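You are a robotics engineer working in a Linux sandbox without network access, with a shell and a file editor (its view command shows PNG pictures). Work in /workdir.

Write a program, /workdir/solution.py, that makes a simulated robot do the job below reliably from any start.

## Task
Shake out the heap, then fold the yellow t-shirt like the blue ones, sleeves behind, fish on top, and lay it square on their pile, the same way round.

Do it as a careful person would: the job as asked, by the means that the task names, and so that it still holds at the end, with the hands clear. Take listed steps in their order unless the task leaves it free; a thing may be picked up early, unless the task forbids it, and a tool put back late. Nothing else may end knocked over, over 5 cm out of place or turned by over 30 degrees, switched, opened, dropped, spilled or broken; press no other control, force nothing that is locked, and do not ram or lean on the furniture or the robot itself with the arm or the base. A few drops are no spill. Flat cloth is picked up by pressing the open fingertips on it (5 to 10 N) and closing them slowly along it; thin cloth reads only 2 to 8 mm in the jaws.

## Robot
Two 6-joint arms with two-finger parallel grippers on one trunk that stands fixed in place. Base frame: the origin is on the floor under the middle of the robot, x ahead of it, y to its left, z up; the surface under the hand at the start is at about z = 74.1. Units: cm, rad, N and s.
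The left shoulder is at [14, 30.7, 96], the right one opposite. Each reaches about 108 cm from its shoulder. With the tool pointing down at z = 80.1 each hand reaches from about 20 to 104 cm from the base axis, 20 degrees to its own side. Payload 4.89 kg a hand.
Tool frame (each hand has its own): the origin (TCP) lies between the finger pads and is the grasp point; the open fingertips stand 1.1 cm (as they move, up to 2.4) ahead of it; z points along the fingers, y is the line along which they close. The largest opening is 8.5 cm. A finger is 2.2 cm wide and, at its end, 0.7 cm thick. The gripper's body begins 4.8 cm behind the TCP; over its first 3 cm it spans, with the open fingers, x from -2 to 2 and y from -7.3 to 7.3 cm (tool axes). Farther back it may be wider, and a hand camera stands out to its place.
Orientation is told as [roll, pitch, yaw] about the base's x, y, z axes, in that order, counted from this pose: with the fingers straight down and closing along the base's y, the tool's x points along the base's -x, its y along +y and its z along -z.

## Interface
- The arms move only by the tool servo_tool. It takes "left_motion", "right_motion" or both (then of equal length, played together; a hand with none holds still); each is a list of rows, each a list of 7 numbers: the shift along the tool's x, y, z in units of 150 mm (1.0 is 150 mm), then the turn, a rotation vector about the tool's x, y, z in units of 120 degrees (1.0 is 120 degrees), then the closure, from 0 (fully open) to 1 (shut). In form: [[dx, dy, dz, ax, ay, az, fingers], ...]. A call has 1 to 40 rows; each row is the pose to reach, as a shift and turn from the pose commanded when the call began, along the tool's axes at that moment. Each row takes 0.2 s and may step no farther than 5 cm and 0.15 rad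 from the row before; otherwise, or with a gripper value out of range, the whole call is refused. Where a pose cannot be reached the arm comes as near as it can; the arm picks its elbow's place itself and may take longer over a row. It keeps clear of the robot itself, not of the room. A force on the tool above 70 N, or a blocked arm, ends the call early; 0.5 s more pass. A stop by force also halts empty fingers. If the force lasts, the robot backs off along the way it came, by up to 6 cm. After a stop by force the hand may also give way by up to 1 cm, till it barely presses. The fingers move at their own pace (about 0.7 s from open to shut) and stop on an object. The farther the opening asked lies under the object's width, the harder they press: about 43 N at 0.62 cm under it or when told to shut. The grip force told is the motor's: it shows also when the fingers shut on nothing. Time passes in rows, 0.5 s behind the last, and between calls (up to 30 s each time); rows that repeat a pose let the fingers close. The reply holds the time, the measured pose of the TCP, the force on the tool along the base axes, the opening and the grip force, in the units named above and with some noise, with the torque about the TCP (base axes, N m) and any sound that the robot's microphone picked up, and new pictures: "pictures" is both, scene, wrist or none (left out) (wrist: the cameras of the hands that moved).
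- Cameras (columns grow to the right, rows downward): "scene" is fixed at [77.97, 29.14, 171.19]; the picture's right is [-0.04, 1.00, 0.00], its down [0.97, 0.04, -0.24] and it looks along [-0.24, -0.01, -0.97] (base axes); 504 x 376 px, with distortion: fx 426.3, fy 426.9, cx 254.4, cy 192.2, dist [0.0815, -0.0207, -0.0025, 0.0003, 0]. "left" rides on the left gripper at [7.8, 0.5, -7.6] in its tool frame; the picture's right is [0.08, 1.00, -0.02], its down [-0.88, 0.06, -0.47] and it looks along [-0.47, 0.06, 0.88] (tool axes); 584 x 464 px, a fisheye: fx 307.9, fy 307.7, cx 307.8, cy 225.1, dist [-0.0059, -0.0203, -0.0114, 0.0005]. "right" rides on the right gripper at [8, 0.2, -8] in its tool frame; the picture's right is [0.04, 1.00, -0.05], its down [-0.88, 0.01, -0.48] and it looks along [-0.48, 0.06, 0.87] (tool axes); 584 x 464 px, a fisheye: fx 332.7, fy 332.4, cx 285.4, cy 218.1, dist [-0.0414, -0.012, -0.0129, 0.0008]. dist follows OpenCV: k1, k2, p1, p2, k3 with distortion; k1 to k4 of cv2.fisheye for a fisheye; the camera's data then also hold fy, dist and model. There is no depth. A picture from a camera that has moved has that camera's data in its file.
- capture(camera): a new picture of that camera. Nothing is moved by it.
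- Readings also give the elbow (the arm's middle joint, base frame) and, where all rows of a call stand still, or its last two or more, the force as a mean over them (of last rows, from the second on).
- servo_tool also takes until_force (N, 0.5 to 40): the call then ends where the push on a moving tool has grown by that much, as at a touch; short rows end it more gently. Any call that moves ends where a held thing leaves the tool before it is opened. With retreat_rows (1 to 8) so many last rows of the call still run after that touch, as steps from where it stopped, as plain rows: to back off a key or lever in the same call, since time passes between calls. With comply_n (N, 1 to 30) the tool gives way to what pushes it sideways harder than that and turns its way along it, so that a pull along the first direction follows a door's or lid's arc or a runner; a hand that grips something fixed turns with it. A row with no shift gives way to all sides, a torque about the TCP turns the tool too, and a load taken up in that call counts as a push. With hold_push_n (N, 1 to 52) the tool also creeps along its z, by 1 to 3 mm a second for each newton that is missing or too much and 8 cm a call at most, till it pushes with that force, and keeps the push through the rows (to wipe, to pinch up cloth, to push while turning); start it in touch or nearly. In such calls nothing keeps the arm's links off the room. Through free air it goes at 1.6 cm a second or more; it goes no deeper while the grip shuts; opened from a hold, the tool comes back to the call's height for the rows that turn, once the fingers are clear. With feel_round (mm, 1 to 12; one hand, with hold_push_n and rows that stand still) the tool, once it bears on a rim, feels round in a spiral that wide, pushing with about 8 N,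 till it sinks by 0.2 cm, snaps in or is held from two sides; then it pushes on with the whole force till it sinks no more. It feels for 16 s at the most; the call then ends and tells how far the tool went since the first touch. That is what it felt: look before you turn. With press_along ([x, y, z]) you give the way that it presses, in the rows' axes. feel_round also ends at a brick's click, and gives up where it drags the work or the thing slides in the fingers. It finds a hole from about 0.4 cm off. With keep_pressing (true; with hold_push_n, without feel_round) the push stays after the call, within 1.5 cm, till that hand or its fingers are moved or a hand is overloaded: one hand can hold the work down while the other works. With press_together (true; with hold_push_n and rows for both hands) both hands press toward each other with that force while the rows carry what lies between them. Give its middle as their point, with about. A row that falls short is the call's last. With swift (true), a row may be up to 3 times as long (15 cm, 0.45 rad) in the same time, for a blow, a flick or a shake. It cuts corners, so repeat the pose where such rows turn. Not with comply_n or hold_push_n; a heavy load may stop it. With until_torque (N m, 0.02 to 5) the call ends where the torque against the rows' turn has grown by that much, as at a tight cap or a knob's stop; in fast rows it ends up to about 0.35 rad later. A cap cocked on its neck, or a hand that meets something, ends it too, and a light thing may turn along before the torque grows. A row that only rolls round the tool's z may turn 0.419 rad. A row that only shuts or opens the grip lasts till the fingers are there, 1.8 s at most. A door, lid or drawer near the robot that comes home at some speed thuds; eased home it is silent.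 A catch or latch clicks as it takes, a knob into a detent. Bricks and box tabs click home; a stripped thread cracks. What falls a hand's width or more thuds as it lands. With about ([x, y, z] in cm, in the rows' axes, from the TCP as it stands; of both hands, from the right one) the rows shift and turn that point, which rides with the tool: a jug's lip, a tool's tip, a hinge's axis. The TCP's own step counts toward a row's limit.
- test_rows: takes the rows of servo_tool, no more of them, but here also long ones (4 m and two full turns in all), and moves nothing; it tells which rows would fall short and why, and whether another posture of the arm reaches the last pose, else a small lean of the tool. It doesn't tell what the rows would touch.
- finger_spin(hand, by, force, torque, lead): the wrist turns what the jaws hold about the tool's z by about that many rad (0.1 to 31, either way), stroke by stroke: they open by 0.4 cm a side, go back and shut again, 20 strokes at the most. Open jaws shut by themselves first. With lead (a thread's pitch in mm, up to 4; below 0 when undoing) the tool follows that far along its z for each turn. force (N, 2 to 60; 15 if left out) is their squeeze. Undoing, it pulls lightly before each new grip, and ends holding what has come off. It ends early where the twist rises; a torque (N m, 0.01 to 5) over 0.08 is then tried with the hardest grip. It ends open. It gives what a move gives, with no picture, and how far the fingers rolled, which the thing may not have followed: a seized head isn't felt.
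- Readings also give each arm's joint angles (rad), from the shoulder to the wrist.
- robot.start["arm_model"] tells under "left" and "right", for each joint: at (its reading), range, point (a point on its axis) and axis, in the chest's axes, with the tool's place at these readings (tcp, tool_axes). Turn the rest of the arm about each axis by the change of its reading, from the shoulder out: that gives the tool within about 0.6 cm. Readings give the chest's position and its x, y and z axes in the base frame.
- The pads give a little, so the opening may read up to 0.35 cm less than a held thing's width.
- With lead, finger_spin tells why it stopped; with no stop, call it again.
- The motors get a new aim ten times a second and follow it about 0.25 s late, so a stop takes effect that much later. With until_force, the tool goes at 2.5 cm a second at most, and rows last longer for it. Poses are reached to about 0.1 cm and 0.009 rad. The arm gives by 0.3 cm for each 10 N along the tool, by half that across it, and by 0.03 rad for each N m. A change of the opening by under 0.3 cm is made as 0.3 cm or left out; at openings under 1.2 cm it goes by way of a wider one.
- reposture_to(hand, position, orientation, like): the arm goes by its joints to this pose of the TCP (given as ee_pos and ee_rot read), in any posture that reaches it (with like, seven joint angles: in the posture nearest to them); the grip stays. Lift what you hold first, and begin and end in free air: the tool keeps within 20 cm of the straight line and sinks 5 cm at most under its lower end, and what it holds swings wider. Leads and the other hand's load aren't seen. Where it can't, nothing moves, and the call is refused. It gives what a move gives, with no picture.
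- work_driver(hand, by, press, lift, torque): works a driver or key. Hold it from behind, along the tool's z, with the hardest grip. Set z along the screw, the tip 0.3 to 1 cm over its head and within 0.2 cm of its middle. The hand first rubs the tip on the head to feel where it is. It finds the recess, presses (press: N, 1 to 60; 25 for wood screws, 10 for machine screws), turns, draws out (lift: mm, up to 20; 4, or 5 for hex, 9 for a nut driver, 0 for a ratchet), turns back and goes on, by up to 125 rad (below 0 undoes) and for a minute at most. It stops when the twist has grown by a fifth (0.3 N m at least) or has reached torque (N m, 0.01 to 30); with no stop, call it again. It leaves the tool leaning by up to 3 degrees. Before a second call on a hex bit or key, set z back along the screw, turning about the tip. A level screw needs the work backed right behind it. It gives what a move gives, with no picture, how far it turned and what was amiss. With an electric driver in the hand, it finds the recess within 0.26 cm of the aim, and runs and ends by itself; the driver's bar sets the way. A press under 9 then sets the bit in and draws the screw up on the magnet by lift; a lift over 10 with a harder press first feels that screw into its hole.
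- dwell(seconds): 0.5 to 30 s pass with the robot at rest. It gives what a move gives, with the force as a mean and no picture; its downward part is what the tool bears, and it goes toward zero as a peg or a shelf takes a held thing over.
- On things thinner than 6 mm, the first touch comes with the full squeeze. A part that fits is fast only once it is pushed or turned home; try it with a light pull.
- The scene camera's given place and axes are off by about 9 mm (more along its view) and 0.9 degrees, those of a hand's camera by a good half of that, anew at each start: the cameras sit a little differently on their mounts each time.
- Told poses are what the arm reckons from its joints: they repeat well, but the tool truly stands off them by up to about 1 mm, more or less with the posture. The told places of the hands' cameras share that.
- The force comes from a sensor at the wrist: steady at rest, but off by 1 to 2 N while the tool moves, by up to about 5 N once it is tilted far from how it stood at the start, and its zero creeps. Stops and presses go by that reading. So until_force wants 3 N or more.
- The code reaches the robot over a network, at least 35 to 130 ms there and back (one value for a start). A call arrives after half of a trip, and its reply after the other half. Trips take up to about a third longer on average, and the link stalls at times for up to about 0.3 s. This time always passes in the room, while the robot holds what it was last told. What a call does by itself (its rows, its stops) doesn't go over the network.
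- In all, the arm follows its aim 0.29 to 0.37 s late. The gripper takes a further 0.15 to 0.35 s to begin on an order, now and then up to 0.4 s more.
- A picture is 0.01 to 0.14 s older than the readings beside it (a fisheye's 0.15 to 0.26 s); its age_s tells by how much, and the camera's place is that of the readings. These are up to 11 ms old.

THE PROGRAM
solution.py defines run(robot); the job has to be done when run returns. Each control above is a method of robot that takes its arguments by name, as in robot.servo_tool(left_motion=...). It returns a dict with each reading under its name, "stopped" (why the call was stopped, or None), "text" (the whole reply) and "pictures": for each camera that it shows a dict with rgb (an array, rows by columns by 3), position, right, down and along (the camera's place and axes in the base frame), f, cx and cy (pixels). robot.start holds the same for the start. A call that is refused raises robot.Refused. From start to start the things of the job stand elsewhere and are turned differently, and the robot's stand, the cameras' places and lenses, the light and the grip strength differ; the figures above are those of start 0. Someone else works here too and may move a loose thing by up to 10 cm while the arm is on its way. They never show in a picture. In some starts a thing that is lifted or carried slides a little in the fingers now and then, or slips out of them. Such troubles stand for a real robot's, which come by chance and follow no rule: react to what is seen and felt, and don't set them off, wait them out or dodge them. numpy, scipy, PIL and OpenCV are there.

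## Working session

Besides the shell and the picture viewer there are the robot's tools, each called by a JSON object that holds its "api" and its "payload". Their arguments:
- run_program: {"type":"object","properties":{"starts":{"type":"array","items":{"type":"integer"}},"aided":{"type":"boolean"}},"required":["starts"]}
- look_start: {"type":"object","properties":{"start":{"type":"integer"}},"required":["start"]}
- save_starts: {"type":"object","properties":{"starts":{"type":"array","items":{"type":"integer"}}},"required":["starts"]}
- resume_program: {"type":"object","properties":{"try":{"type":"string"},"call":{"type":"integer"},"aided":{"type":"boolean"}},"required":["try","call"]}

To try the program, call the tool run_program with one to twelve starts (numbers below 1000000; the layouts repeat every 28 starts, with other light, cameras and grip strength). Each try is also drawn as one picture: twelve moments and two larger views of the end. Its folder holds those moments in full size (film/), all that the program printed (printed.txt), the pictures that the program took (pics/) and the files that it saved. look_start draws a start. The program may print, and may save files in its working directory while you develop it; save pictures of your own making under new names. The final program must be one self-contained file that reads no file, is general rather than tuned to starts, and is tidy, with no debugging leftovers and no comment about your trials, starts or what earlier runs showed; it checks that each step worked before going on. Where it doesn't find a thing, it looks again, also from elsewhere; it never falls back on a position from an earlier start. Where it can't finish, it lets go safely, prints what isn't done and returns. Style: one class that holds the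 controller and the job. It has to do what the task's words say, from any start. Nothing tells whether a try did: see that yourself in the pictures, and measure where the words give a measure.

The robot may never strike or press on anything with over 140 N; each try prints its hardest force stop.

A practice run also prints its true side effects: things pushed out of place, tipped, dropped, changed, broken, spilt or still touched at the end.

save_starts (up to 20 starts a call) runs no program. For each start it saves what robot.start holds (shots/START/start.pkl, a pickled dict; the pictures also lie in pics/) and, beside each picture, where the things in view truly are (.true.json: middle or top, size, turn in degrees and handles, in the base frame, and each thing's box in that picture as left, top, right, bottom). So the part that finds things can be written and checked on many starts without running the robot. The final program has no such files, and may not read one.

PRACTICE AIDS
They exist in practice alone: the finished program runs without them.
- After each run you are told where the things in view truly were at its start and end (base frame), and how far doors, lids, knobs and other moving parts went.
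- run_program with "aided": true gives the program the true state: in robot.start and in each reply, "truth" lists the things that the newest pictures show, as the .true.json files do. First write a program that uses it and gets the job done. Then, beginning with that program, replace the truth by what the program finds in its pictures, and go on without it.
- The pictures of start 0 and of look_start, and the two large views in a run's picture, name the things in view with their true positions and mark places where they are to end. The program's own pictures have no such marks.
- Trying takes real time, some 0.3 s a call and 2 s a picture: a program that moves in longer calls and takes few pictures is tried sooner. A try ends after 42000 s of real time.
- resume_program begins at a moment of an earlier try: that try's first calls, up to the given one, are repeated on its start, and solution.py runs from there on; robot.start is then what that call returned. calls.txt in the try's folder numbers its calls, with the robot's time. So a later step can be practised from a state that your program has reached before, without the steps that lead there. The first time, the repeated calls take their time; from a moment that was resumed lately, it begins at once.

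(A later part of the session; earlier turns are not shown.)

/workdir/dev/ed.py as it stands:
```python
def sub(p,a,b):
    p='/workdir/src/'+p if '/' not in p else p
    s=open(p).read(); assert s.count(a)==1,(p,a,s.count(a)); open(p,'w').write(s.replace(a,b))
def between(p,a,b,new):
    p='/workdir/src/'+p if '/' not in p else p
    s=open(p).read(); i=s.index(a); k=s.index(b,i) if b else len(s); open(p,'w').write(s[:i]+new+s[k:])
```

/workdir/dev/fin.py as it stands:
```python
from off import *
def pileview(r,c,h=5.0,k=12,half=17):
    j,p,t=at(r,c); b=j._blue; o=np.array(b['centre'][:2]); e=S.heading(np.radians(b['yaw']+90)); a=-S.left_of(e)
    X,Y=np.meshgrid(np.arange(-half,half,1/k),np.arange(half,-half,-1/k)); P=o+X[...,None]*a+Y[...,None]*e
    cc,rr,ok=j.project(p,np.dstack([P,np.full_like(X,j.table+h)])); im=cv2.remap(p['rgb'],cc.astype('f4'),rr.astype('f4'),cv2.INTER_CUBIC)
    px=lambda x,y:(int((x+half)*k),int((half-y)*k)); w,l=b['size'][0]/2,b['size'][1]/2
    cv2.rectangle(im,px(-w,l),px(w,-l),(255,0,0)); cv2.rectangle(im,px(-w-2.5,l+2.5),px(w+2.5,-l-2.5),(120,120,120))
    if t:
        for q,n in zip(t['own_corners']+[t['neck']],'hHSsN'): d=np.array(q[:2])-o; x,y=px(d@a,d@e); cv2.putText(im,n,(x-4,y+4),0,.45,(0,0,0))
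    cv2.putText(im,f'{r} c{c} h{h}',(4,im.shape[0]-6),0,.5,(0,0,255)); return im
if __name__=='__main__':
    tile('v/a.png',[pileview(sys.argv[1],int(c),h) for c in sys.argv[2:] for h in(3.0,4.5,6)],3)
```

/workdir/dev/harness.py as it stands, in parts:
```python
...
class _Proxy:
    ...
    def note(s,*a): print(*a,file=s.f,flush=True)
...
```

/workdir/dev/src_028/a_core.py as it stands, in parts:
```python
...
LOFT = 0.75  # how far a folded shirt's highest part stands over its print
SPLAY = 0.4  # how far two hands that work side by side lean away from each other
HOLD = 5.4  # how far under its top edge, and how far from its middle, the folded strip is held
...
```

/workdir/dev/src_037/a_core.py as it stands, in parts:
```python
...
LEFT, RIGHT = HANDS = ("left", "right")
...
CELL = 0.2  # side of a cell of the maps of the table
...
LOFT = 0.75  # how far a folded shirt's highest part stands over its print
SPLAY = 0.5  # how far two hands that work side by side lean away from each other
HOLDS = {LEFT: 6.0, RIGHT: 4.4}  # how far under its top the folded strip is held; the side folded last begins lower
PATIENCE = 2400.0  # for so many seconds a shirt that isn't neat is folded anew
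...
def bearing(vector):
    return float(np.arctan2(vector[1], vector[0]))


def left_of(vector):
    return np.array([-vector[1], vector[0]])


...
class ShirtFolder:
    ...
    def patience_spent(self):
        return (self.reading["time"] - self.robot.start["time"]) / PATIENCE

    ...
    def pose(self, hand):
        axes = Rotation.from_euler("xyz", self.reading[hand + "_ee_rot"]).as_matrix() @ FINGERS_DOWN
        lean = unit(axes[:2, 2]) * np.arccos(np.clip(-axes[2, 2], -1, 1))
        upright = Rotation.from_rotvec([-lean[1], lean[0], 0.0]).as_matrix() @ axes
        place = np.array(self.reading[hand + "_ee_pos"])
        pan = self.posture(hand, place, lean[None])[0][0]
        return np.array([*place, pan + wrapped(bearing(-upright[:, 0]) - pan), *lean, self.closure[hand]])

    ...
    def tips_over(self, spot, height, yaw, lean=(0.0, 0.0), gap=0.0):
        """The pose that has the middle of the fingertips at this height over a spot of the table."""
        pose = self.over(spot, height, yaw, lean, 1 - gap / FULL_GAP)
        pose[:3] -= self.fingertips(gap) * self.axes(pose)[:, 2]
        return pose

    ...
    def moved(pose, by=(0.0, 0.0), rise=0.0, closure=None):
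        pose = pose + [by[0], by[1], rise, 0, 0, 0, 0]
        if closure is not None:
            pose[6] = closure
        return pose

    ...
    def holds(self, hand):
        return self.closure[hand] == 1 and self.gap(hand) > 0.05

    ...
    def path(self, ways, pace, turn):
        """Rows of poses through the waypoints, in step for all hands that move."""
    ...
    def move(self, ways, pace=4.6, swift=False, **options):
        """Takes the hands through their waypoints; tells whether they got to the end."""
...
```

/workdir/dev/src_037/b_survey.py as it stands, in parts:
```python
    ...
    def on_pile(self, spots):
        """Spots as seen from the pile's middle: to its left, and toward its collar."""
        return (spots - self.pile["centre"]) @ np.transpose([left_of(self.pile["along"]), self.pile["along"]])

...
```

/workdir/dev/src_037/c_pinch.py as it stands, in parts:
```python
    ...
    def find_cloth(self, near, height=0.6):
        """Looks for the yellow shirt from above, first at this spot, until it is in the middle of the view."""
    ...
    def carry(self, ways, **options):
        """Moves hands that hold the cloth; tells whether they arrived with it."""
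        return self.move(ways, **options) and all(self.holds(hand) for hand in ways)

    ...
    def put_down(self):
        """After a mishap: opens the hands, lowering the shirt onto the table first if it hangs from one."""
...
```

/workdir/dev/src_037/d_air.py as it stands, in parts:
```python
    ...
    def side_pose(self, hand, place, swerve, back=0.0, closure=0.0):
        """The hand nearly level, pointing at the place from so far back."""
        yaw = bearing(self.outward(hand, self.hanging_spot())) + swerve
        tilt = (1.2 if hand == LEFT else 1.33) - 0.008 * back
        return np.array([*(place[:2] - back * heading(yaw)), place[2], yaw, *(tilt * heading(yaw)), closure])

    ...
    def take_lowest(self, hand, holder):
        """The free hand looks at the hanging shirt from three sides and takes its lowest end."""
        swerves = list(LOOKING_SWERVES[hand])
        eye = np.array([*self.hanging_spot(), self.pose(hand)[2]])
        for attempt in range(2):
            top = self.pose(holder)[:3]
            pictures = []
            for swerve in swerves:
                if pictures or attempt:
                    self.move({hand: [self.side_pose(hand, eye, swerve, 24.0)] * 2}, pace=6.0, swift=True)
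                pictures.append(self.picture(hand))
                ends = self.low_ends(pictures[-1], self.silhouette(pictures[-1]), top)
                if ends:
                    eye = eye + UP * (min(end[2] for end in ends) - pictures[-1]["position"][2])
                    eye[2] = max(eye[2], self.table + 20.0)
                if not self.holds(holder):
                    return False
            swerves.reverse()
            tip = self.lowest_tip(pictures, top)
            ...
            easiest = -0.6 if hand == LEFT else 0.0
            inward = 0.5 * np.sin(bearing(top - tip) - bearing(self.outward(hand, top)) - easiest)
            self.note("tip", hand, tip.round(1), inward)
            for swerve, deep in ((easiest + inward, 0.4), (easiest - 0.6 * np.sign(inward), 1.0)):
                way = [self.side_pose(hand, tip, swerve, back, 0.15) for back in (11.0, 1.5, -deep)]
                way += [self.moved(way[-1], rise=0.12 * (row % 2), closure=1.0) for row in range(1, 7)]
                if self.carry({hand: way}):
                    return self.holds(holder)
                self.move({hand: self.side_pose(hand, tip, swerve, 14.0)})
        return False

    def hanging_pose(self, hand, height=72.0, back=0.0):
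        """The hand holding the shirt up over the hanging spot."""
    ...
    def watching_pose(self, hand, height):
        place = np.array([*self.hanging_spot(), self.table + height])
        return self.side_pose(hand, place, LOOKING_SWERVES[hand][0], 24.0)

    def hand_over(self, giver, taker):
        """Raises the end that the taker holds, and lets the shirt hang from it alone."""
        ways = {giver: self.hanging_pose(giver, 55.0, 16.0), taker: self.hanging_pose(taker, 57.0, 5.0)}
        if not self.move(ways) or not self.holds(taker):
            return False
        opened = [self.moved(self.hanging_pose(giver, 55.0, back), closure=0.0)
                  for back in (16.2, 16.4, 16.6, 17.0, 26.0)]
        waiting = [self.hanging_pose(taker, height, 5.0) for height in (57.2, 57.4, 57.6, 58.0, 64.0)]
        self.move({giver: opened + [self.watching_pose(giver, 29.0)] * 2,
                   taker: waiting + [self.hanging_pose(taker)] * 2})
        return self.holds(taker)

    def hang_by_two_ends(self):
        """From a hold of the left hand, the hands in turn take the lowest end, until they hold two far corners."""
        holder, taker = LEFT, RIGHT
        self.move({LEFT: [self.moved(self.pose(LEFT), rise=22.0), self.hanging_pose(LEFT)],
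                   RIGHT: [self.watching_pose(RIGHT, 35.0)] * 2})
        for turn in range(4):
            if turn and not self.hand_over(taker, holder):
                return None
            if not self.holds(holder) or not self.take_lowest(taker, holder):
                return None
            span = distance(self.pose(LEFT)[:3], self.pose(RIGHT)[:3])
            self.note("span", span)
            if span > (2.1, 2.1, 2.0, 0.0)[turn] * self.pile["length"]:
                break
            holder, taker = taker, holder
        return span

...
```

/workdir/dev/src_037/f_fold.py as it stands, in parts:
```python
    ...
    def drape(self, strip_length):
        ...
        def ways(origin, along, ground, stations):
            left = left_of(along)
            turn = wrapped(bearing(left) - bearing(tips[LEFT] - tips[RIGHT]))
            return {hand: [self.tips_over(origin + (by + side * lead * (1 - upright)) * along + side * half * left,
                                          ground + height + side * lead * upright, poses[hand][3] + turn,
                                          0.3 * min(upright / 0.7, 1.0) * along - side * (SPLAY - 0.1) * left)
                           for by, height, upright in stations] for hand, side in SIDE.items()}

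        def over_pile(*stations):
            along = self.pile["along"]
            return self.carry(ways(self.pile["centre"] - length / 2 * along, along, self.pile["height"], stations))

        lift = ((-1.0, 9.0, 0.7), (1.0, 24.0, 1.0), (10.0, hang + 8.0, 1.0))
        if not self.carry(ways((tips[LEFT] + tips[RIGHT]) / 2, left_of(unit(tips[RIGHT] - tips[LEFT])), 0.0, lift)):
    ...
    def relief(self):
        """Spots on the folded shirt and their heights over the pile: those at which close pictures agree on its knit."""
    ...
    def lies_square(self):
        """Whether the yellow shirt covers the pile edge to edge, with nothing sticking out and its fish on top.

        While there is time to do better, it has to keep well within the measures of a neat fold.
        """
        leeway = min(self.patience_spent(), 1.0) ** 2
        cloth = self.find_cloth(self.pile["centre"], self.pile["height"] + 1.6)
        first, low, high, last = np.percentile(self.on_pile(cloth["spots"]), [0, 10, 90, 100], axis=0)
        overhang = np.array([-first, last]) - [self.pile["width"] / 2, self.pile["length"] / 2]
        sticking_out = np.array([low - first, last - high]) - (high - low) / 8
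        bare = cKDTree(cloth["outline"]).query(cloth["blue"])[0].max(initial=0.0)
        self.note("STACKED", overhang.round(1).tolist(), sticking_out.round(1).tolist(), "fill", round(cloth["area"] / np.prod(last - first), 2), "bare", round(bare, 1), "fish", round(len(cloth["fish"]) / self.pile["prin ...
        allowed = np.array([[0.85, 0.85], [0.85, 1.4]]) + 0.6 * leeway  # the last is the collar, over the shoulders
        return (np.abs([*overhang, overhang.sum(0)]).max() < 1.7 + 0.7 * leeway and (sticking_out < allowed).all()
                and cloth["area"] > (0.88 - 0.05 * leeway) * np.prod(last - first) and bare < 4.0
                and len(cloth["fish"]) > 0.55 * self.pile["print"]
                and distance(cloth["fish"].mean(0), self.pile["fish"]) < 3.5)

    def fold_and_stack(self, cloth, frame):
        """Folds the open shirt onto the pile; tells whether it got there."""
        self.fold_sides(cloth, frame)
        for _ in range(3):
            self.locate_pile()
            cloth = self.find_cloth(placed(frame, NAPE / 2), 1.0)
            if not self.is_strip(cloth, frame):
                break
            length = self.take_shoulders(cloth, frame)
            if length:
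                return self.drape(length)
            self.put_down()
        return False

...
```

```bash
cd /workdir; cat dev/una.py; cat dev/b37.py; diff dev/src_028/f_fold.py src/f_fold.py; diff dev/src_028/e_flat.py src/e_flat.py; ls runs | tail -30; ls shots
```

```text
# unaided tries: job state after the survey (replayed), and all top-down looks
import sys,os,glob,pickle,json; sys.path.insert(0,'/workdir/dev'); sys.path.insert(0,'/workdir')
import numpy as np,cv2
from cam import load,save
from off import view,tile,S
from scipy.spatial.transform import Rotation as Rot
R0=np.diag([-1.,1,-1]); H=('left','right')
class Fake:
    class Refused(Exception): pass
    def __init__(s,r):
        s.r=r='/workdir/runs/'+r; n=r.split('start')[1]
        s.start=pickle.load(open(f'/workdir/shots/{n}/start.pkl','rb')); T=json.load(open(f'/workdir/shots/{n}/pics/000_scene.true.json'))['things']
        s.blue=max((t for t in T if 'blue' in t['name']),key=lambda t:t['centre'][2]); s.st=dict(s.start); s.i=0; s.touches=0
        s.calls=[(float(l.split()[1]),l.split()[3]) for l in open(r+'/calls.txt')]
        F=[f for f in sorted(glob.glob(r+'/pics/*.png'),key=lambda f:int(f.split('/')[-1].split('_')[0])) if not f.split('/')[-1].startswith('000')]
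        s.pic=dict(zip([i+1 for i,c in enumerate(s.calls) if c[1]=='capture'],F)); s.F=F
        cam=lambda p:np.stack([p['right'],p['down'],p['along']],1); s.cam=cam
        s.rel={h:cam(s.start['pictures'][h]).T@s.R(h) for h in H}; s.table=s.blue['centre'][2]-3.12
    def R(s,h): return Rot.from_euler('xyz',s.st[h+'_ee_rot']).as_matrix()@R0
    def servo_tool(s,until_force=None,swift=False,**M):
        s.st=dict(s.st,stopped=None)
        for k,m in M.items():
            h=k[:-7]; x=np.array(m[-1]); R=s.R(h); p=s.st[h+'_ee_pos']+R@x[:3]*15; R=R@Rot.from_rotvec(x[3:6]*np.radians(120)).as_matrix()
            if until_force: p[2]=s.table+2.24+3.83*s.touches; s.touches+=1; s.st['stopped']='touch'
            s.st[h+'_ee_pos']=list(p); s.st[h+'_ee_rot']=list(Rot.from_matrix(R@R0).as_euler('xyz')); s.st[h+'_finger_gap']=8.5*(1-x[6])
        return s.st
    def capture(s,camera): s.i+=1; return dict(pictures={camera:load(s.F[s.i-1])})
    def picture(s,c):
        p=load(s.pic[c]); h='left' if 'left' in s.pic[c].split('/')[-1] else 'right'; return dict(p,hand=h,tool=s.cam(p)@s.rel[h])
def job(r):
    f=Fake(r); j=S.ShirtFolder(f); j.note=lambda *a:None; k=f.r+'/survey.pkl'
    if os.path.exists(k): j.__dict__.update(pickle.load(open(k,'rb')))
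    else: j.survey(); pickle.dump({a:b for a,b in j.__dict__.items() if a not in('robot','note','reading')},open(k,'wb'))
    looks=[]
    for c,fn in f.pic.items():
        d=json.load(open(fn[:-3]+'json'))
        if c>29 and 'left' in fn.split('/')[-1] and d['along'][2]<-.9 and 44<d['position'][2]-j.table<54.5 and abs(S.wrapped(S.bearing(d['down'])-S.bearing(j.ahead)))<.25 and d['position'][2]-j.table>47: looks.append(c)
    return f,j,looks
def stacked(j,p):
    cloth=j.cloth_in(p,j.pile['centre'],j.pile['height']+1.6)
    first,low,high,last=np.percentile(j.on_pile(cloth["spots"]),[0,10,90,100],axis=0)
    over=np.array([-first,last])-[j.pile["width"]/2,j.pile["length"]/2]; st=np.array([low-first,last-high])-(high-low)/8
    return 'over %s stick %s fill %.3f fish %.2f %s'%(over.round(1).tolist(),st.round(2).tolist(),cloth['area']/np.prod(last-first),len(cloth['fish'])/j.pile['print'],(cloth['fish'].mean(0)-j.pile['fish']).round(1) if len(cloth['fish']) else '')
def pileview(f,j,p,txt,h=6.2,k=12,half=15):
    b=f.blue; o=np.array(b['centre'][:2]); e=S.heading(np.radians(b['yaw']+90)); a=-S.left_of(e)
    X,Y=np.meshgrid(np.arange(-half,half,1/k),np.arange(half,-half,-1/k)); P=o+X[...,None]*a+Y[...,None]*e
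    cc,rr,ok=j.project(p,np.dstack([P,np.full_like(X,j.table+h)])); im=cv2.remap(p['rgb'],cc.astype('f4'),rr.astype('f4'),cv2.INTER_CUBIC)
    im=np.clip(im*(200/np.percentile(im,90)),0,255).astype('u1'); px=lambda x,y:(int((x+half)*k),int((half-y)*k)); w,l=b['size'][0]/2,b['size'][1]/2
    cv2.rectangle(im,px(-w,l),px(w,-l),(255,0,0)); cv2.rectangle(im,px(-w-2.5,l+2.5),px(w+2.5,-l-2.5),(120,120,120)); cv2.putText(im,txt,(4,im.shape[0]-6),0,.5,(0,0,255)); return im
def ends(r):
    f,j,looks=job(r); out=[]
    for c in looks:   # a look that follows the plumb pictures (left then right, back to back)
        if c-4 in f.pic and c-5 in f.pic: out.append(c)
    return f,j,out
if __name__=='__main__':
    if sys.argv[1]=='ends':
        ims=[]
        for d in sorted(glob.glob('/workdir/runs/'+sys.argv[2]+'*')):
            r=d.split('/')[-1]; f,j,cs=ends(r)
            for c in cs: p=f.picture(c); last=c==len(f.calls); print(r,c,'END' if last else '   ',stacked(j,p)); ims.append(pileview(f,j,p,f'{r} c{c}'+' END'*last))
        tile('/workdir/v/a.png',ims,6)
    else:
        f,j,looks=job(sys.argv[1]); ims=[]; print(j.pile['length'],j.pile['width'],j.folding_place(),j.mount_error.round(3),'need',.94*S.OPEN_AREA*(j.pile['length']/S.FOLDED_LENGTH)**2)
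        a,b=map(int,sys.argv[2:4]) if sys.argv[2:] else (0,9999)
        for c in looks:
            if not a<=c<=b: continue
            p=f.picture(c); m=np.array(p['position'][:2])+5*j.ahead; cl=j.cloth_in(p,m)
            if not cl: continue
            body,bm=j.find_body(cl); top,tm=j.find_top(cl); t=f"{c} b{bm:.2f} t{tm:.2f} f{j.flaw(cl,body):.1f} a{cl['area']:.0f}"+' FISH'*j.shows_fish(cl)
            im,px=view(j,p,cl['centre'],36,N=220); cv2.polylines(im,[px(cl['outline'])],True,(255,0,0)); 
            if min(bm,tm)<1.1: cv2.polylines(im,[px(S.placed(body if bm<1.1 else top,S.both_sides(S.HALF_SHIRT)))],True,(0,0,255))
            cv2.rectangle(im,(0,0),(220,14),(255,255,255),-1); cv2.putText(im,t,(2,11),0,.36,(0,0,0)); ims.append(im)
        tile('/workdir/v/a.png',ims,8)
from fin import *
rows=[]
for d in sorted(glob.glob('runs/'+sys.argv[1]+'*')):
    r=d[5:]; L=run(r)[2]
    for m in re.finditer(r'VARIANT (\S+) (\w+)',L):
        pre=L[:m.start()]; seg=pre[pre.rindex('grips'):]; post=L[m.start():]; c=int(re.findall(r'\[(\d+)\] pic',pre)[-1]); E=re.findall(r'ERR \w+ (.*)',post)[:2]
        im=pileview(r,c,6.2,8,15); im=np.clip(im*(200/np.percentile(im,90)),0,255).astype('u1'); cv2.putText(im,m[1]+' '+m[2],(4,14),0,.5,(0,0,255))
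        rows.append((m[1],r[9:],c,m[2][0],re.findall(r'gap (\S+)',seg[seg.index('drape<'):])[:2],[round(float(x),1) for x in re.findall(r'plumb (\S+)',seg)],' | '.join(E).replace('slope ','').replace('>30 ','').replace('sd ',''),im))
rows.sort(key=lambda x:x[:3])
for x in rows: print(*x[:-1])
tile('v/a.png',[x[-1] for x in rows],6)
50c50
<         """Both hands take the strip by its shoulders, with the folded sides. Gives the length that hangs, or None."""
---
>         """Both hands take the strip by its shoulders, with the folded sides. Gives its length, or None."""
60c60
<         for hand in HANDS:
---
>         for hand, hold in HOLDS.items():
62c62
<             grips[hand] = self.plan_grip(hand, top - HOLD * (up + splay), -up, HOLD + 0.8, (-0.4, 0.4),
---
>             grips[hand] = self.plan_grip(hand, top - hold * up - 5.4 * splay, -up, hold + 0.8, (-0.4, 0.4),
67c67
<         return distance(top, hem) - HOLD if self.pinch(grips) else None
---
>         return distance(top, hem) if self.pinch(grips) else None
95c95
<     def drape(self, hang):
---
>     def drape(self, strip_length):
103,106c103,105
<         half = distance(tips[LEFT], tips[RIGHT]) / 2 + 0.25
<         length = self.pile["length"]
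<         upper = length - HOLD
<         lower = hang - upper
---
>         half = distance(tips[LEFT], tips[RIGHT]) / 2 + 0.4
>         length, hold = self.pile["length"], np.mean([*HOLDS.values()])
>         hang, upper, lower = strip_length - hold, length - hold, strip_length - length
114c113
<                                           0.3 * min(upright / 0.7, 1.0) * along - side * SPLAY * left)
---
>                                           0.3 * min(upright / 0.7, 1.0) * along - side * (SPLAY - 0.1) * left)
135c134
<                          (upper - 3.5, 4.6, 0.12), (upper + 0.6, 3.0, 0.0)):
---
>                          (upper - 3.5, 4.6, 0.12), (upper + 0.4, 3.0, 0.0)):
147,148c146,174
<     def lies_square(self, leeway):
<         """Whether the yellow shirt covers the pile edge to edge, with nothing sticking out and its fish on top."""
---
>     def relief(self):
>         """Spots on the folded shirt and their heights over the pile: those at which close pictures agree on its knit."""
>         pile, along = self.pile, self.pile["along"]
>         axes = np.array([left_of(along), along])
>         pictures = [self.look_from(LEFT, self.viewpoint(LEFT, pile["centre"] + shift @ axes, 21.0, bearing(along)))
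>                     for shift in np.array([[0.0, -1.0], [0.0, -8.0], [7.0, -1.0], [-7.0, -1.0]])]
>         shades = [np.log(picture["rgb"][..., :2].mean(2, dtype=np.float32) + 5) for picture in pictures]
>         steps = np.arange(-14.0, 14.0, 0.1)
>         spots = pile["centre"] + np.stack(np.meshgrid(steps, steps), -1) @ axes
> 
>         def blurred(image, sigma):
>             return cv2.GaussianBlur(image, (0, 0), sigma)
> 
>         def disagreement(height):
>             plane = np.dstack([spots, np.full(spots.shape[:2], self.table + pile["height"] + height)])
>             views = np.dstack([self.sample(picture, shade, plane) for picture, shade in zip(pictures, shades)])
>             knit = blurred(views, 0.7) - blurred(views, 4)
>             return blurred(np.var(knit / np.sqrt(blurred(knit ** 2, 3) + 1e-5), axis=2), 5)[::2, ::2]
> 
>         heights = np.arange(0.0, 6.0, 0.1)
>         best = heights[np.argmin([disagreement(height) for height in heights], axis=0)]
>         return spots[::2, ::2], blurred(ndimage.median_filter(best, 5), 2)
> 
>     def lies_square(self):
>         """Whether the yellow shirt covers the pile edge to edge, with nothing sticking out and its fish on top.
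> 
>         While there is time to do better, it has to keep well within the measures of a neat fold.
>         """
>         leeway = min(self.patience_spent(), 1.0) ** 2
155,157c181,183
<         allowed = np.array([[0.85, 0.85], [0.85, 1.45]]) + 0.45 * leeway  # the last is the collar, over the shoulders
<         return (np.abs([*overhang, overhang.sum(0)]).max() < 1.7 + 0.5 * leeway and (sticking_out < allowed).all()
<                 and cloth["area"] > (0.875 - 0.035 * leeway) * np.prod(last - first) and bare < 4.0
---
>         allowed = np.array([[0.85, 0.85], [0.85, 1.4]]) + 0.6 * leeway  # the last is the collar, over the shoulders
>         return (np.abs([*overhang, overhang.sum(0)]).max() < 1.7 + 0.7 * leeway and (sticking_out < allowed).all()
>                 and cloth["area"] > (0.88 - 0.05 * leeway) * np.prod(last - first) and bare < 4.0
169,171c195,197
<             hang = self.take_shoulders(cloth, frame)
<             if hang:
<                 return self.drape(hang)
---
>             length = self.take_shoulders(cloth, frame)
>             if length:
>                 return self.drape(length)
179,180c205,206
<             for leeway in LEEWAYS:
<                 if self.fold_and_stack(*self.spread_out(near)) and self.lies_square(leeway):
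---
>             while self.patience_spent() < 1.0:
>                 if self.fold_and_stack(*self.spread_out(near)) and self.lies_square():
98c98
<         for attempt in range(20):
---
>         while self.patience_spent() < 1.3:
106,107c106,110
<             frame = (body if flaw < 5.0 else None) if body_misfit < 1.1 else top if top_misfit < 0.7 else None
<             self.note("LOOK", attempt, lays, "body", round(body_misfit, 2), "top", round(top_misfit, 2), "flaw", round(flaw, 1), "area", round(cloth["area"]), "fish", self.shows_fish(cloth))
---
>             if body_misfit < 1.1:
>                 frame = body if flaw < (5.0 if lays < 2 else 3.3) else None
>             else:
>                 frame = top if top_misfit < 0.7 and lays < 2 else None
>             self.note("LOOK", shakes, lays, "body", round(body_misfit, 2), "top", round(top_misfit, 2), "flaw", round(flaw, 1), "area", round(cloth["area"]), "fish", self.shows_fish(cloth))
028_start61
028_start66
028_start69
028_start71
028_start72
028_start78
028_start79
028_start80
028_start81
028_start82
028_start83
030_start52
031_start52
032_start52
033_start52
034_start52
035_start52
036_start52
037_start101
037_start102
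037_start104
037_start105
037_start36
037_start66
037_start71
037_start80
037_start81
037_start83
037_start84
037_start98
0
1
10
11
12
13
14
15
16
17
18
19
2
20
21
22
23
24
25
26
27
3
4
5
59
6
61
66
69
7
71
72
78
79
8
80
81
82
83
9
```

```bash
cd /workdir; grep -n "STOP" runs/037_*/log.txt | grep -v "touch<" | cut -c1-260; grep -n -B8 -A3 -m1 "hang_by_two_ends.*STOP" runs/037_start71/log.txt | cut -c1-300
```

```text
runs/037_start105/log.txt:104:[87] put_down<lay_away rows=23 t=178.4 real=1621 | l [69.2, 24.2, 113.6] Fz -0.3 gap 0.0 STOP stopped in row 17 (left hand): the held thing left the tool; the commanded pose is now the measured one
runs/037_start36/log.txt:175:[142] take_heap<shake_out rows=9 t=274.0 real=1672 | l [65.8, -2.9, 84.5] Fz -0.5 gap 0.29 STOP stopped in row 9 (left hand): the held thing left the tool; the commanded pose is now the measured one
runs/037_start71/log.txt:261:[218] lay_away<shake_out rows=12 t=443.2 real=4099 | l [56.1, 43.3, 110.3] Fz 0.5 gap 0.0 | r [55.8, 17.5, 131.0] Fz -2.0 gap 0.32 STOP stopped in row 7 (left hand): the held thing left the tool; the commanded pose is now the measu
runs/037_start71/log.txt:479:[395] hang_by_two_ends<shake_out rows=23 t=849.2 real=6398 | l [60.4, 1.2, 106.6] Fz -1.6 gap 0.49 | r [56.4, -2.0, 109.2] Fz -4.2 gap 8.6 STOP stopped in row 14 (left hand): the force on the tool passed its limit at 76 N (the read
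runs/037_start71/log.txt:481:[397] take_lowest<hang_by_two_ends rows=5 t=850.5 real=6409 | r [54.1, -0.8, 106.5] Fz -5.4 gap 8.51 STOP stopped in row 3 (left hand): the force on the tool passed its limit at 84 N (the readings are from after the stop) (hand on 
runs/037_start71/log.txt:483:[399] take_lowest<hang_by_two_ends rows=6 t=851.7 real=6419 | r [52.9, 0.8, 105.1] Fz -2.6 gap 8.51 STOP stopped in row 3 (right hand): the force on the tool passed its limit at 80 N (the readings are from after the stop) (hand on 
runs/037_start71/log.txt:485:[401] take_lowest<hang_by_two_ends rows=5 t=852.9 real=6430 | r [51.8, 2.2, 103.8] Fz -4.8 gap 8.51 STOP stopped in row 3 (right hand): the force on the tool passed its limit at 86 N (the readings are from after the stop) (hand on 
runs/037_start71/log.txt:491:[407] put_down<shake_out rows=12 t=858.4 real=6485 | r [52.6, -20.4, 98.0] Fz -2.2 gap 8.51 STOP stopped in row 6 (left hand): the held thing left the tool; the commanded pose is now the measured one
runs/037_start71/log.txt:508:[423] hang_by_two_ends<shake_out rows=23 t=890.4 real=6590 | l [59.7, -0.4, 105.6] Fz -1.1 gap 0.76 | r [55.9, -3.8, 108.4] Fz -4.5 gap 8.57 STOP stopped in row 14 (right hand): the force on the tool passed its limit at 84 N (the r
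runs/037_start71/log.txt:510:[425] take_lowest<hang_by_two_ends rows=5 t=891.7 real=6602 | r [54.0, -2.3, 105.8] Fz -5.0 gap 8.51 STOP stopped in row 3 (left hand): the force on the tool passed its limit at 83 N (the readings are from after the stop) (hand on 
runs/037_start71/log.txt:512:[427] take_lowest<hang_by_two_ends rows=6 t=892.9 real=6612 | r [52.8, -0.7, 104.4] Fz -5.2 gap 8.51 STOP stopped in row 3 (left hand): the force on the tool passed its limit at 83 N (the readings are from after the stop) (hand on 
runs/037_start71/log.txt:514:[429] take_lowest<hang_by_two_ends rows=6 t=894.1 real=6623 | r [51.1, 1.5, 102.4] Fz -9.3 gap 8.48 STOP stopped in row 3 (left hand): the force on the tool passed its limit at 84 N (the readings are from after the stop) (hand on t
runs/037_start81/log.txt:349:[282] hang_by_two_ends<shake_out rows=22 t=624.0 real=5170 | l [63.8, 15.5, 133.3] Fz 1.6 gap 0.0 | r [57.5, 0.4, 110.0] Fz -1.3 gap 8.53 STOP stopped in row 19 (left hand): the held thing left the tool; the commanded pose is now t
471-[387] find_cloth<take_heap rows=3 t=832.2 real=6333 | l [63.1, -0.4, 117.6] Fz 0.1 gap 8.51 | r [48.0, -50.0, 105.5] Fz 0.1 gap 8.51 
472-[388] pic#116 left find_cloth<take_heap ([[67.8, 2.2, 78.2], [67.5, -3.5, 78.8], [62.7, 2.2, 79.8], [63.5, -3.6, 79.0]], [70.6, -4.7, 77.9], 0.28)
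473-[389] take_heap<shake_out rows=5 t=834.2 real=6335 | l [59.9, -1.4, 96.0] Fz 0.8 gap 5.56 
474-[390] take_heap<shake_out rows=9 t=836.7 real=6336 | l [59.8, -1.3, 87.9] Fz -0.1 gap 0.0 
475-[391] take_heap<shake_out rows=2 t=837.8 real=6336 | l [59.9, -1.3, 93.9] Fz -0.4 gap 5.56 
476-[392] take_heap<shake_out rows=9 t=841.0 real=6346 | l [59.8, -1.4, 86.0] Fz -0.5 gap 0.0 
477-[393] take_heap<shake_out rows=2 t=842.8 real=6347 | l [59.8, -1.4, 92.5] Fz 0.4 gap 5.56 
478-[394] take_heap<shake_out rows=9 t=845.9 real=6371 | l [59.8, -1.4, 84.4] Fz -0.2 gap 0.49 
479:[395] hang_by_two_ends<shake_out rows=23 t=849.2 real=6398 | l [60.4, 1.2, 106.6] Fz -1.6 gap 0.49 | r [56.4, -2.0, 109.2] Fz -4.2 gap 8.6 STOP stopped in row 14 (left hand): the force on the tool passed its limit at 76 N (the readings are from after the stop) (hand on the other arm); the comman
480-[396] pic#117 right take_lowest<hang_by_two_ends ([[57.9, 12.1, 75.6], [55.3, -4.0, 77.8], [63.3, 1.9, 101.5], [62.0, 2.0, 84.5]], [69.5, -1.9, 100.2], 0.15)
481-[397] take_lowest<hang_by_two_ends rows=5 t=850.5 real=6409 | r [54.1, -0.8, 106.5] Fz -5.4 gap 8.51 STOP stopped in row 3 (left hand): the force on the tool passed its limit at 84 N (the readings are from after the stop) (hand on the other arm); the commanded pose is now the measured one
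482-[398] pic#118 right take_lowest<hang_by_two_ends ([[58.0, 11.1, 73.6], [54.4, -3.7, 77.8], [62.0, 2.7, 99.3], [62.4, 4.4, 82.3]], [67.7, -1.6, 97.7], 0.14)
```

```bash
cd /workdir; python3 dev/b37.py 037 2>&1 | cut -c1-220
```

```text
3.9 101 336 T ['0.48', '0.48'] [-3.5, -2.0, -2.0] top 3.1 H [1.4 2.  2.7 2.8] 0.39 0.28 0.04 | top 2.9 H [1.4 1.9 2.4 2.7] 0.31 0.26 0.03
3.9 102 140 F ['0.35', '0.35'] [0.0] top 3.3 H [1.7 2.9 4.1 4.5] 0.72 0.30 0.10 | top 2.8 H [1.7 2.9 3.6 3.9] 0.59 0.29 0.08
3.9 104 155 T ['0.63', '0.33'] [0.5] top 4.1 H [1.6 2.4 3.5 3.8] 0.58 0.36 0.16 | top 3.5 H [1.5 2.3 3.  3.3] 0.47 0.35 0.13
3.9 105 407 F ['0.43', '0.43'] [0.7] top 3.8 H [1.5 2.3 3.4 3.6] 0.61 0.34 0.14 | top 3.3 H [1.4 2.1 2.7 3. ] 0.42 0.27 0.06
3.9 36 109 F ['0.44', '0.44'] [0.0] top 2.9 H [1.7 2.7 3.5 4.6] 0.57 0.34 0.13 | top 2.8 H [1.7 2.6 3.3 4.6] 0.49 0.30 0.09
3.9 66 203 T ['0.32', '0.32'] [-0.2] top 4.4 H [1.6 2.5 3.2 3.9] 0.46 0.29 0.11 | top 3.3 H [1.4 2.2 2.7 3.4] 0.39 0.29 0.09
3.9 71 611 F ['0.49', '0.32'] [0.1] top 3.8 H [1.4 3.  3.6 3.7] 0.70 0.24 0.05 | top 3.3 H [1.5 2.7 3.3 3.4] 0.50 0.22 0.04
3.9 80 264 F ['0.48', '0.29'] [0.0] top 4.0 H [2.5 3.4 4.4 5. ] 0.61 0.41 0.23 | top 3.5 H [2.3 3.1 4.1 4.8] 0.56 0.34 0.17
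3.9 81 373 T ['0.57', '0.4'] [-1.3, -0.8, -0.4] top 3.5 H [1.4 2.6 3.2 3.7] 0.53 0.35 0.14 | top 3.4 H [1.3 2.3 2.8 4.6] 0.44 0.33 0.10
3.9 83 124 F ['0.4', '0.53'] [0.0] top 4.9 H [1.7 3.1 4.9 5.7] 0.98 0.48 0.30 | top 3.4 H [1.8 2.9 3.8 4.6] 0.63 0.38 0.17
3.9 84 181 F ['0.56', '0.2'] [0.5] top 3.7 H [2.3 3.  3.9 4.6] 0.47 0.27 0.06 | top 3.1 H [2.2 2.9 3.6 3.8] 0.41 0.25 0.04
3.9 98 253 T ['0.48', '0.31'] [0.8, 0.4] top 4.2 H [2.2 3.2 4.4 4.6] 0.66 0.26 0.05 | top 3.3 H [2.2 3.  3.5 3.8] 0.38 0.22 0.04
4.4 101 123 T ['0.61', '0.35'] [2.2, 1.1, 0.7] top 4.4 H [1.2 2.  2.8 3.1] 0.48 0.34 0.14 | top 4.3 H [1.1 1.9 2.4 2.6] 0.40 0.29 0.08
4.4 102 326 T ['0.55', '0.35'] [2.5, 0.0] top 3.6 H [2.2 3.4 4.4 4.7] 0.68 0.30 0.11 | top 3.2 H [2.2 3.2 4.  4.2] 0.58 0.30 0.08
4.4 104 292 F ['0.33', '0.43'] [0.0] top 3.3 H [0.5 1.5 2.3 2.6] 0.53 0.33 0.12 | top 3.1 H [0.5 1.4 2.  2.2] 0.44 0.32 0.12
4.4 105 172 F ['0.6', '0.41'] [0.1] top 3.3 H [1.7 2.4 3.2 3.5] 0.44 0.29 0.10 | top 3.1 H [1.7 2.3 3.  3.2] 0.39 0.27 0.08
4.4 36 241 T ['0.47', '0.36'] [-0.8, -0.8, -0.3] top 3.6 H [2.6 3.5 4.5 4.7] 0.56 0.33 0.09 | top 3.2 H [2.5 3.3 4.  4.3] 0.48 0.31 0.06
4.4 66 364 F ['0.43', '0.43'] [0.0] top 3.0 H [1.3 2.1 2.9 5.5] 0.48 0.34 0.09 | top 3.0 H [1.3 2.1 2.8 5. ] 0.47 0.32 0.09
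4.4 71 361 F ['0.43', '0.4'] [-0.5] top 4.0 H [1.8 2.9 3.8 4. ] 0.59 0.30 0.10 | top 3.3 H [1.9 2.7 3.1 3.3] 0.40 0.26 0.03
4.4 80 148 T ['0.4', '0.36'] [-2.8, -1.2, -0.4] top 3.8 H [3.1 4.1 4.7 4.8] 0.52 0.26 0.07 | top 3.5 H [3.  3.5 4.1 4.4] 0.34 0.25 0.04
4.4 81 248 T ['0.4', '0.53'] [0.0] top 3.7 H [1.6 2.5 3.5 3.9] 0.54 0.29 0.07 | top 3.2 H [1.5 2.2 2.9 3.5] 0.45 0.30 0.10
4.4 83 310 F ['0.4', '0.44'] [0.0] top 3.0 H [2.4 3.1 3.9 4.1] 0.45 0.27 0.06 | top 2.6 H [2.4 3.1 3.6 3.9] 0.36 0.25 0.03
4.4 84 289 F ['0.44', '0.4'] [0.2] top 3.7 H [2.6 3.6 4.7 4.9] 0.64 0.32 0.15 | top 3.1 H [2.5 3.4 4.  4.4] 0.48 0.28 0.07
4.4 98 124 F ['0.45', '0.39'] [-0.4] top 3.9 H [2.1 2.8 3.4 5.6] 0.45 0.30 0.08 | top 3.8 H [2.  2.7 3.1 5.7] 0.42 0.27 0.04
```

View /workdir/v/a.png

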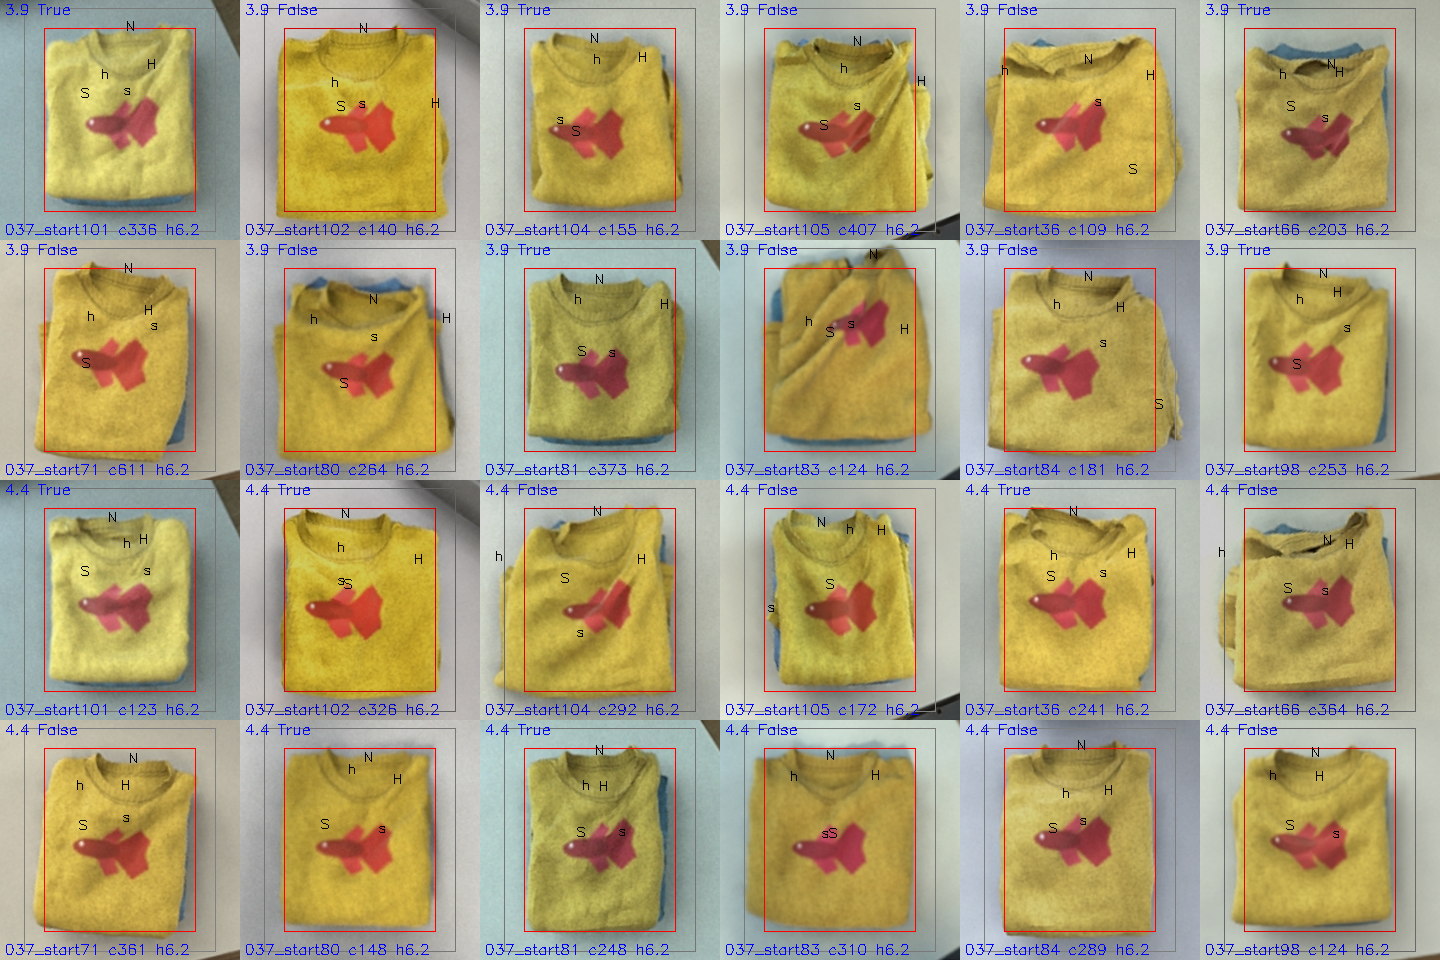

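```bash
cd /workdir; grep -h "TEXT" runs/037_*/log.txt | cut -c1-150 | sed 's/[0-9.]\+/#/g' | sort | uniq -c | sort -rn | head; 
cat > /tmp/e.py <<'EOF'
import sys; sys.path.insert(0,'/workdir/dev')
from ed import *
sub('a_core.py','SPLAY = 0.5 ','SPLAY = 0.4 ')
sub('a_core.py','{LEFT: 6.0, RIGHT: 4.4}','{LEFT: 5.6, RIGHT: 4.7}')
sub('f_fold.py','side * (SPLAY - 0.1) * left','side * SPLAY * left')
sub('f_fold.py','/ 2 + 0.4\n','/ 2 + 0.25\n')
sub('f_fold.py','''            along = self.pile["along"]
            return self.carry(ways(self.pile["centre"] - length / 2 * along, along, self.pile["height"], stations))
''','''            along = self.pile["along"]
            near_edge = self.pile["centre"] - length / 2 * along - 0.3 * left_of(along)
            return self.carry(ways(near_edge, along, self.pile["height"], stations))
''')
sub('d_air.py','''                if pictures or attempt:
                    self.move({hand: [self.side_pose(hand, eye, swerve, 24.0)] * 2}, pace=6.0, swift=True)
''','''                way = [self.side_pose(hand, eye, swerve, 24.0)] * 2
                if (pictures or attempt) and not self.move({hand: way}, pace=6.0, swift=True):
                    return False
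''')
sub('d_air.py','''                self.move({hand: self.side_pose(hand, tip, swerve, 14.0)})
''','''                if not self.move({hand: self.side_pose(hand, tip, swerve, 14.0)}):
                    return False
''')
sub('d_air.py','''        self.move({giver: opened + [self.watching_pose(giver, 29.0)] * 2,
                   taker: waiting + [self.hanging_pose(taker)] * 2})
        return self.holds(taker)
''','''        return self.move({giver: opened + [self.watching_pose(giver, 29.0)] * 2,
                          taker: waiting + [self.hanging_pose(taker)] * 2}) and self.holds(taker)
''')
sub('d_air.py','''        holder, taker = LEFT, RIGHT
        self.move({LEFT: [self.moved(self.pose(LEFT), rise=22.0), self.hanging_pose(LEFT)],
                   RIGHT: [self.watching_pose(RIGHT, 35.0)] * 2})
''','''        if not (self.carry({LEFT: [self.moved(self.pose(LEFT), rise=22.0), self.hanging_pose(LEFT)]})
                and self.move({RIGHT: [self.watching_pose(RIGHT, 35.0)] * 2})):
            return None
        holder, taker = LEFT, RIGHT
''')
sub('f_fold.py','''"""Spots on the folded shirt and their heights over the pile: those at which close pictures agree on its knit."""''','''"""Spots on the stacked shirt and their heights over the pile: those at which pictures agree on its knit."""''')
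between('f_fold.py','    def lies_square(self):','        first, low, high','''    def leeway(self):
        """Grows from 0 to 1: while there is time to do better, a fold has to keep well within the measures."""
        return min(self.patience_spent(), 1.0) ** 2

    def pat_smooth(self, cloth):
        """Pats down the highest lumps of the stacked shirt's front; tells whether it then lies smooth."""
        spots, heights = self.relief()
        front = ((cKDTree(cloth["spots"]).query(spots)[0] < 0.3) & (cKDTree(cloth["outline"]).query(spots)[0] > 1.4)
                 & (self.on_pile(spots)[..., 1] < self.pile["length"] / 3))
        way = []
        for _ in range(6):
            lump = spots[front][np.argmax(heights[front])]
            heights[np.linalg.norm(spots - lump, axis=2) < 3.5] = 0.0
            way += [self.tips_over(lump, self.pile["height"] + height, bearing(self.pile["along"]), gap=2.0)
                    for height in (7.0, 1.3, 1.2, 7.0)]
        if not self.move({LEFT: way}):
            self.put_down()
        slopes = np.hypot(*np.gradient(self.relief()[1], CELL))[front]
        self.note("SMOOTH", np.mean(slopes > 0.58))
        return np.mean(slopes > 0.58) < 0.125 + 0.1 * self.leeway()

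    def lies_square(self, cloth):
        """Whether the shirt covers the pile edge to edge, with nothing sticking out and its fish on top."""
        leeway = self.leeway()
''')
sub('f_fold.py','< 1.7 + 0.7 * leeway','< 1.8 + 0.6 * leeway')
sub('f_fold.py','''    def fold_and_stack(''','''    def finish(self):
        """Checks the stacked shirt, smooths it and checks it again; tells whether it is neat."""
        place = self.pile["centre"], self.pile["height"] + 1.6
        cloth = self.find_cloth(*place)
        return self.lies_square(cloth) and self.pat_smooth(cloth) and self.lies_square(self.find_cloth(*place))

    def fold_and_stack(''')
sub('f_fold.py','and self.lies_square():','and self.finish():')
EOF
python3 /tmp/e.py; dev/final.sh; cat dev/off.py | head -40
```

```text
      3     TEXT ["left hand out of reach, approached as far as the arm can: row # (row #: the arm would meet the robot's body; short by # cm and # rad)
      1     TEXT ["left hand out of reach, approached as far as the arm can: row # (row #: the arm would meet the robot's body; short by # cm and # rad)"
      1     TEXT ["left hand out of reach, approached as far as the arm can: row # (row #: the arm would meet the robot's body; short by # cm and # ra
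1196 solution.py
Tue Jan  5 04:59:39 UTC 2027
# offline access to a run's job state and pictures
import sys,glob,pickle,re,json,importlib; sys.path.insert(0,'/workdir/dev'); sys.path.insert(0,'/workdir')
import numpy as np, cv2
from cam import load,save
import solution as S
_c={}
def run(r):
    r=r if r.startswith('runs') else 'runs/'+r
    if r not in _c:
        files=[f for f in sorted(glob.glob(r+'/pics/*.png'),key=lambda f:int(f.split('/')[-1].split('_')[0])) if not f.split('/')[-1].startswith('000')]
        _c[r]=(pickle.load(open(r+'/states.pkl','rb')),files,open(r+'/log.txt').read())
    return _c[r]
def calls(r,pat):
    return [int(a) for a in re.findall(r'\[(\d+)\] pic#\d+ \w+ '+pat,run(r)[2])]
def _at(r,n):
    st,files,_=run(r); s=st[n]; j=S.ShirtFolder.__new__(S.ShirtFolder); j.__dict__.update(s); j.reading=s['_reading']; j.note=lambda *a:None
    p=None
    if s['_pic']:
        f=files[len(files)-max(v['_pic'] or 0 for v in st.values())+s['_pic']-1]; p=load(f); h='left' if 'left' in f.split('/')[-1] else 'right'
        p=dict(p,hand=h,tool=j.axes(j.pose(h)),file=f)
    return j,p,s['_truth']
_y={}
def at(r,n):
    j,p,t=_at(r,n)
    if not hasattr(j,'yellow'):
        if r not in _y:
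            J=_at(r,calls(r,'find_cloth')[0])[0]; J.yellow=dict.fromkeys(S.HANDS,S.YELLOW); P=[_at(r,c)[1] for c in calls(r,'survey')[:2]]
            _y[r]=dict(J.yellow,**{q['hand']:J.shirt_colour(q) for q in P})
        j.yellow=_y[r]
    return j,p,t
def view(j,p,mid,half,height=.7,N=600):
    st=(np.arange(N)+.5)*2*half/N; X,Y=np.meshgrid(mid[0]+half-st,mid[1]+half-st,indexing='ij')
    c,r,ok=j.project(p,np.dstack([X,Y,np.full_like(X,j.table+height)]))
    im=cv2.remap(p['rgb'],c.astype('f4'),r.astype('f4'),cv2.INTER_CUBIC); im[~ok]=0
    px=lambda q:np.round(np.stack([(mid[1]+half-np.asarray(q)[...,1]),(mid[0]+half-np.asarray(q)[...,0])],-1)*N/2/half).astype(np.int32)
    return im,px
def tile(out,ims,n=4):
    n=min(n,len(ims)); ims=list(ims)
    while len(ims)%n: ims.append(ims[0]*0)
    save(out,np.vstack([np.hstack(ims[i:i+n]) for i in range(0,len(ims),n)]))
```

```bash
cd /workdir; grep -B1 "TEXT" runs/037_*/log.txt | cut -c1-330; grep -h -B1 "TEXT" runs/02[0-7]_*/log.txt | grep -v TEXT | awk '{print $2}' | sort | uniq -c
```

```text
runs/037_start71/log.txt-[463] take_lowest<hang_by_two_ends rows=15 t=949.7 real=7015 | l [43.0, 31.1, 102.1] Fz 1.1 gap 7.27 
runs/037_start71/log.txt:    TEXT ["left hand out of reach, approached as far as the arm can: row 5 (row 5: the arm would meet the robot's body; short by 4.1 cm and 0.122 rad)"]
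runs/037_start71/log.txt-[464] take_lowest<hang_by_two_ends rows=2 t=951.2 real=7026 | l [43.0, 31.1, 102.0] Fz 1.4 gap 4.28 
runs/037_start71/log.txt:    TEXT ["left hand out of reach, approached as far as the arm can: row 1 (row 1: the arm would meet the robot's body; short by 2.3 cm and 0.052 rad)"]
--
runs/037_start71/log.txt-[473] take_lowest<hang_by_two_ends rows=23 t=965.2 real=7127 | l [45.4, 28.9, 101.5] Fz 1.4 gap 7.24 
runs/037_start71/log.txt:    TEXT ["left hand out of reach, approached as far as the arm can: row 12 (row 12: the arm would meet the robot's body; short by 0.3 cm and 0.017 rad)"]
runs/037_start71/log.txt-[474] take_lowest<hang_by_two_ends rows=2 t=966.8 real=7136 | l [45.4, 28.9, 101.5] Fz 1.5 gap 4.25 
runs/037_start71/log.txt:    TEXT ["left hand out of reach, approached as far as the arm can: row 1 (row 1: the arm would meet the robot's body; short by 2.6 cm and 0.07 rad)"]
--
runs/037_start98/log.txt-[191] take_lowest<hang_by_two_ends rows=4 t=390.2 real=2914 | l [48.8, 30.2, 101.3] Fz -3.2 gap 8.51 
runs/037_start98/log.txt:    TEXT ["left hand out of reach, approached as far as the arm can: row 4 (row 4: the arm would meet the robot's body; short by 1.9 cm and 0.017 rad)"]
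      1 inspect<lies_square
```

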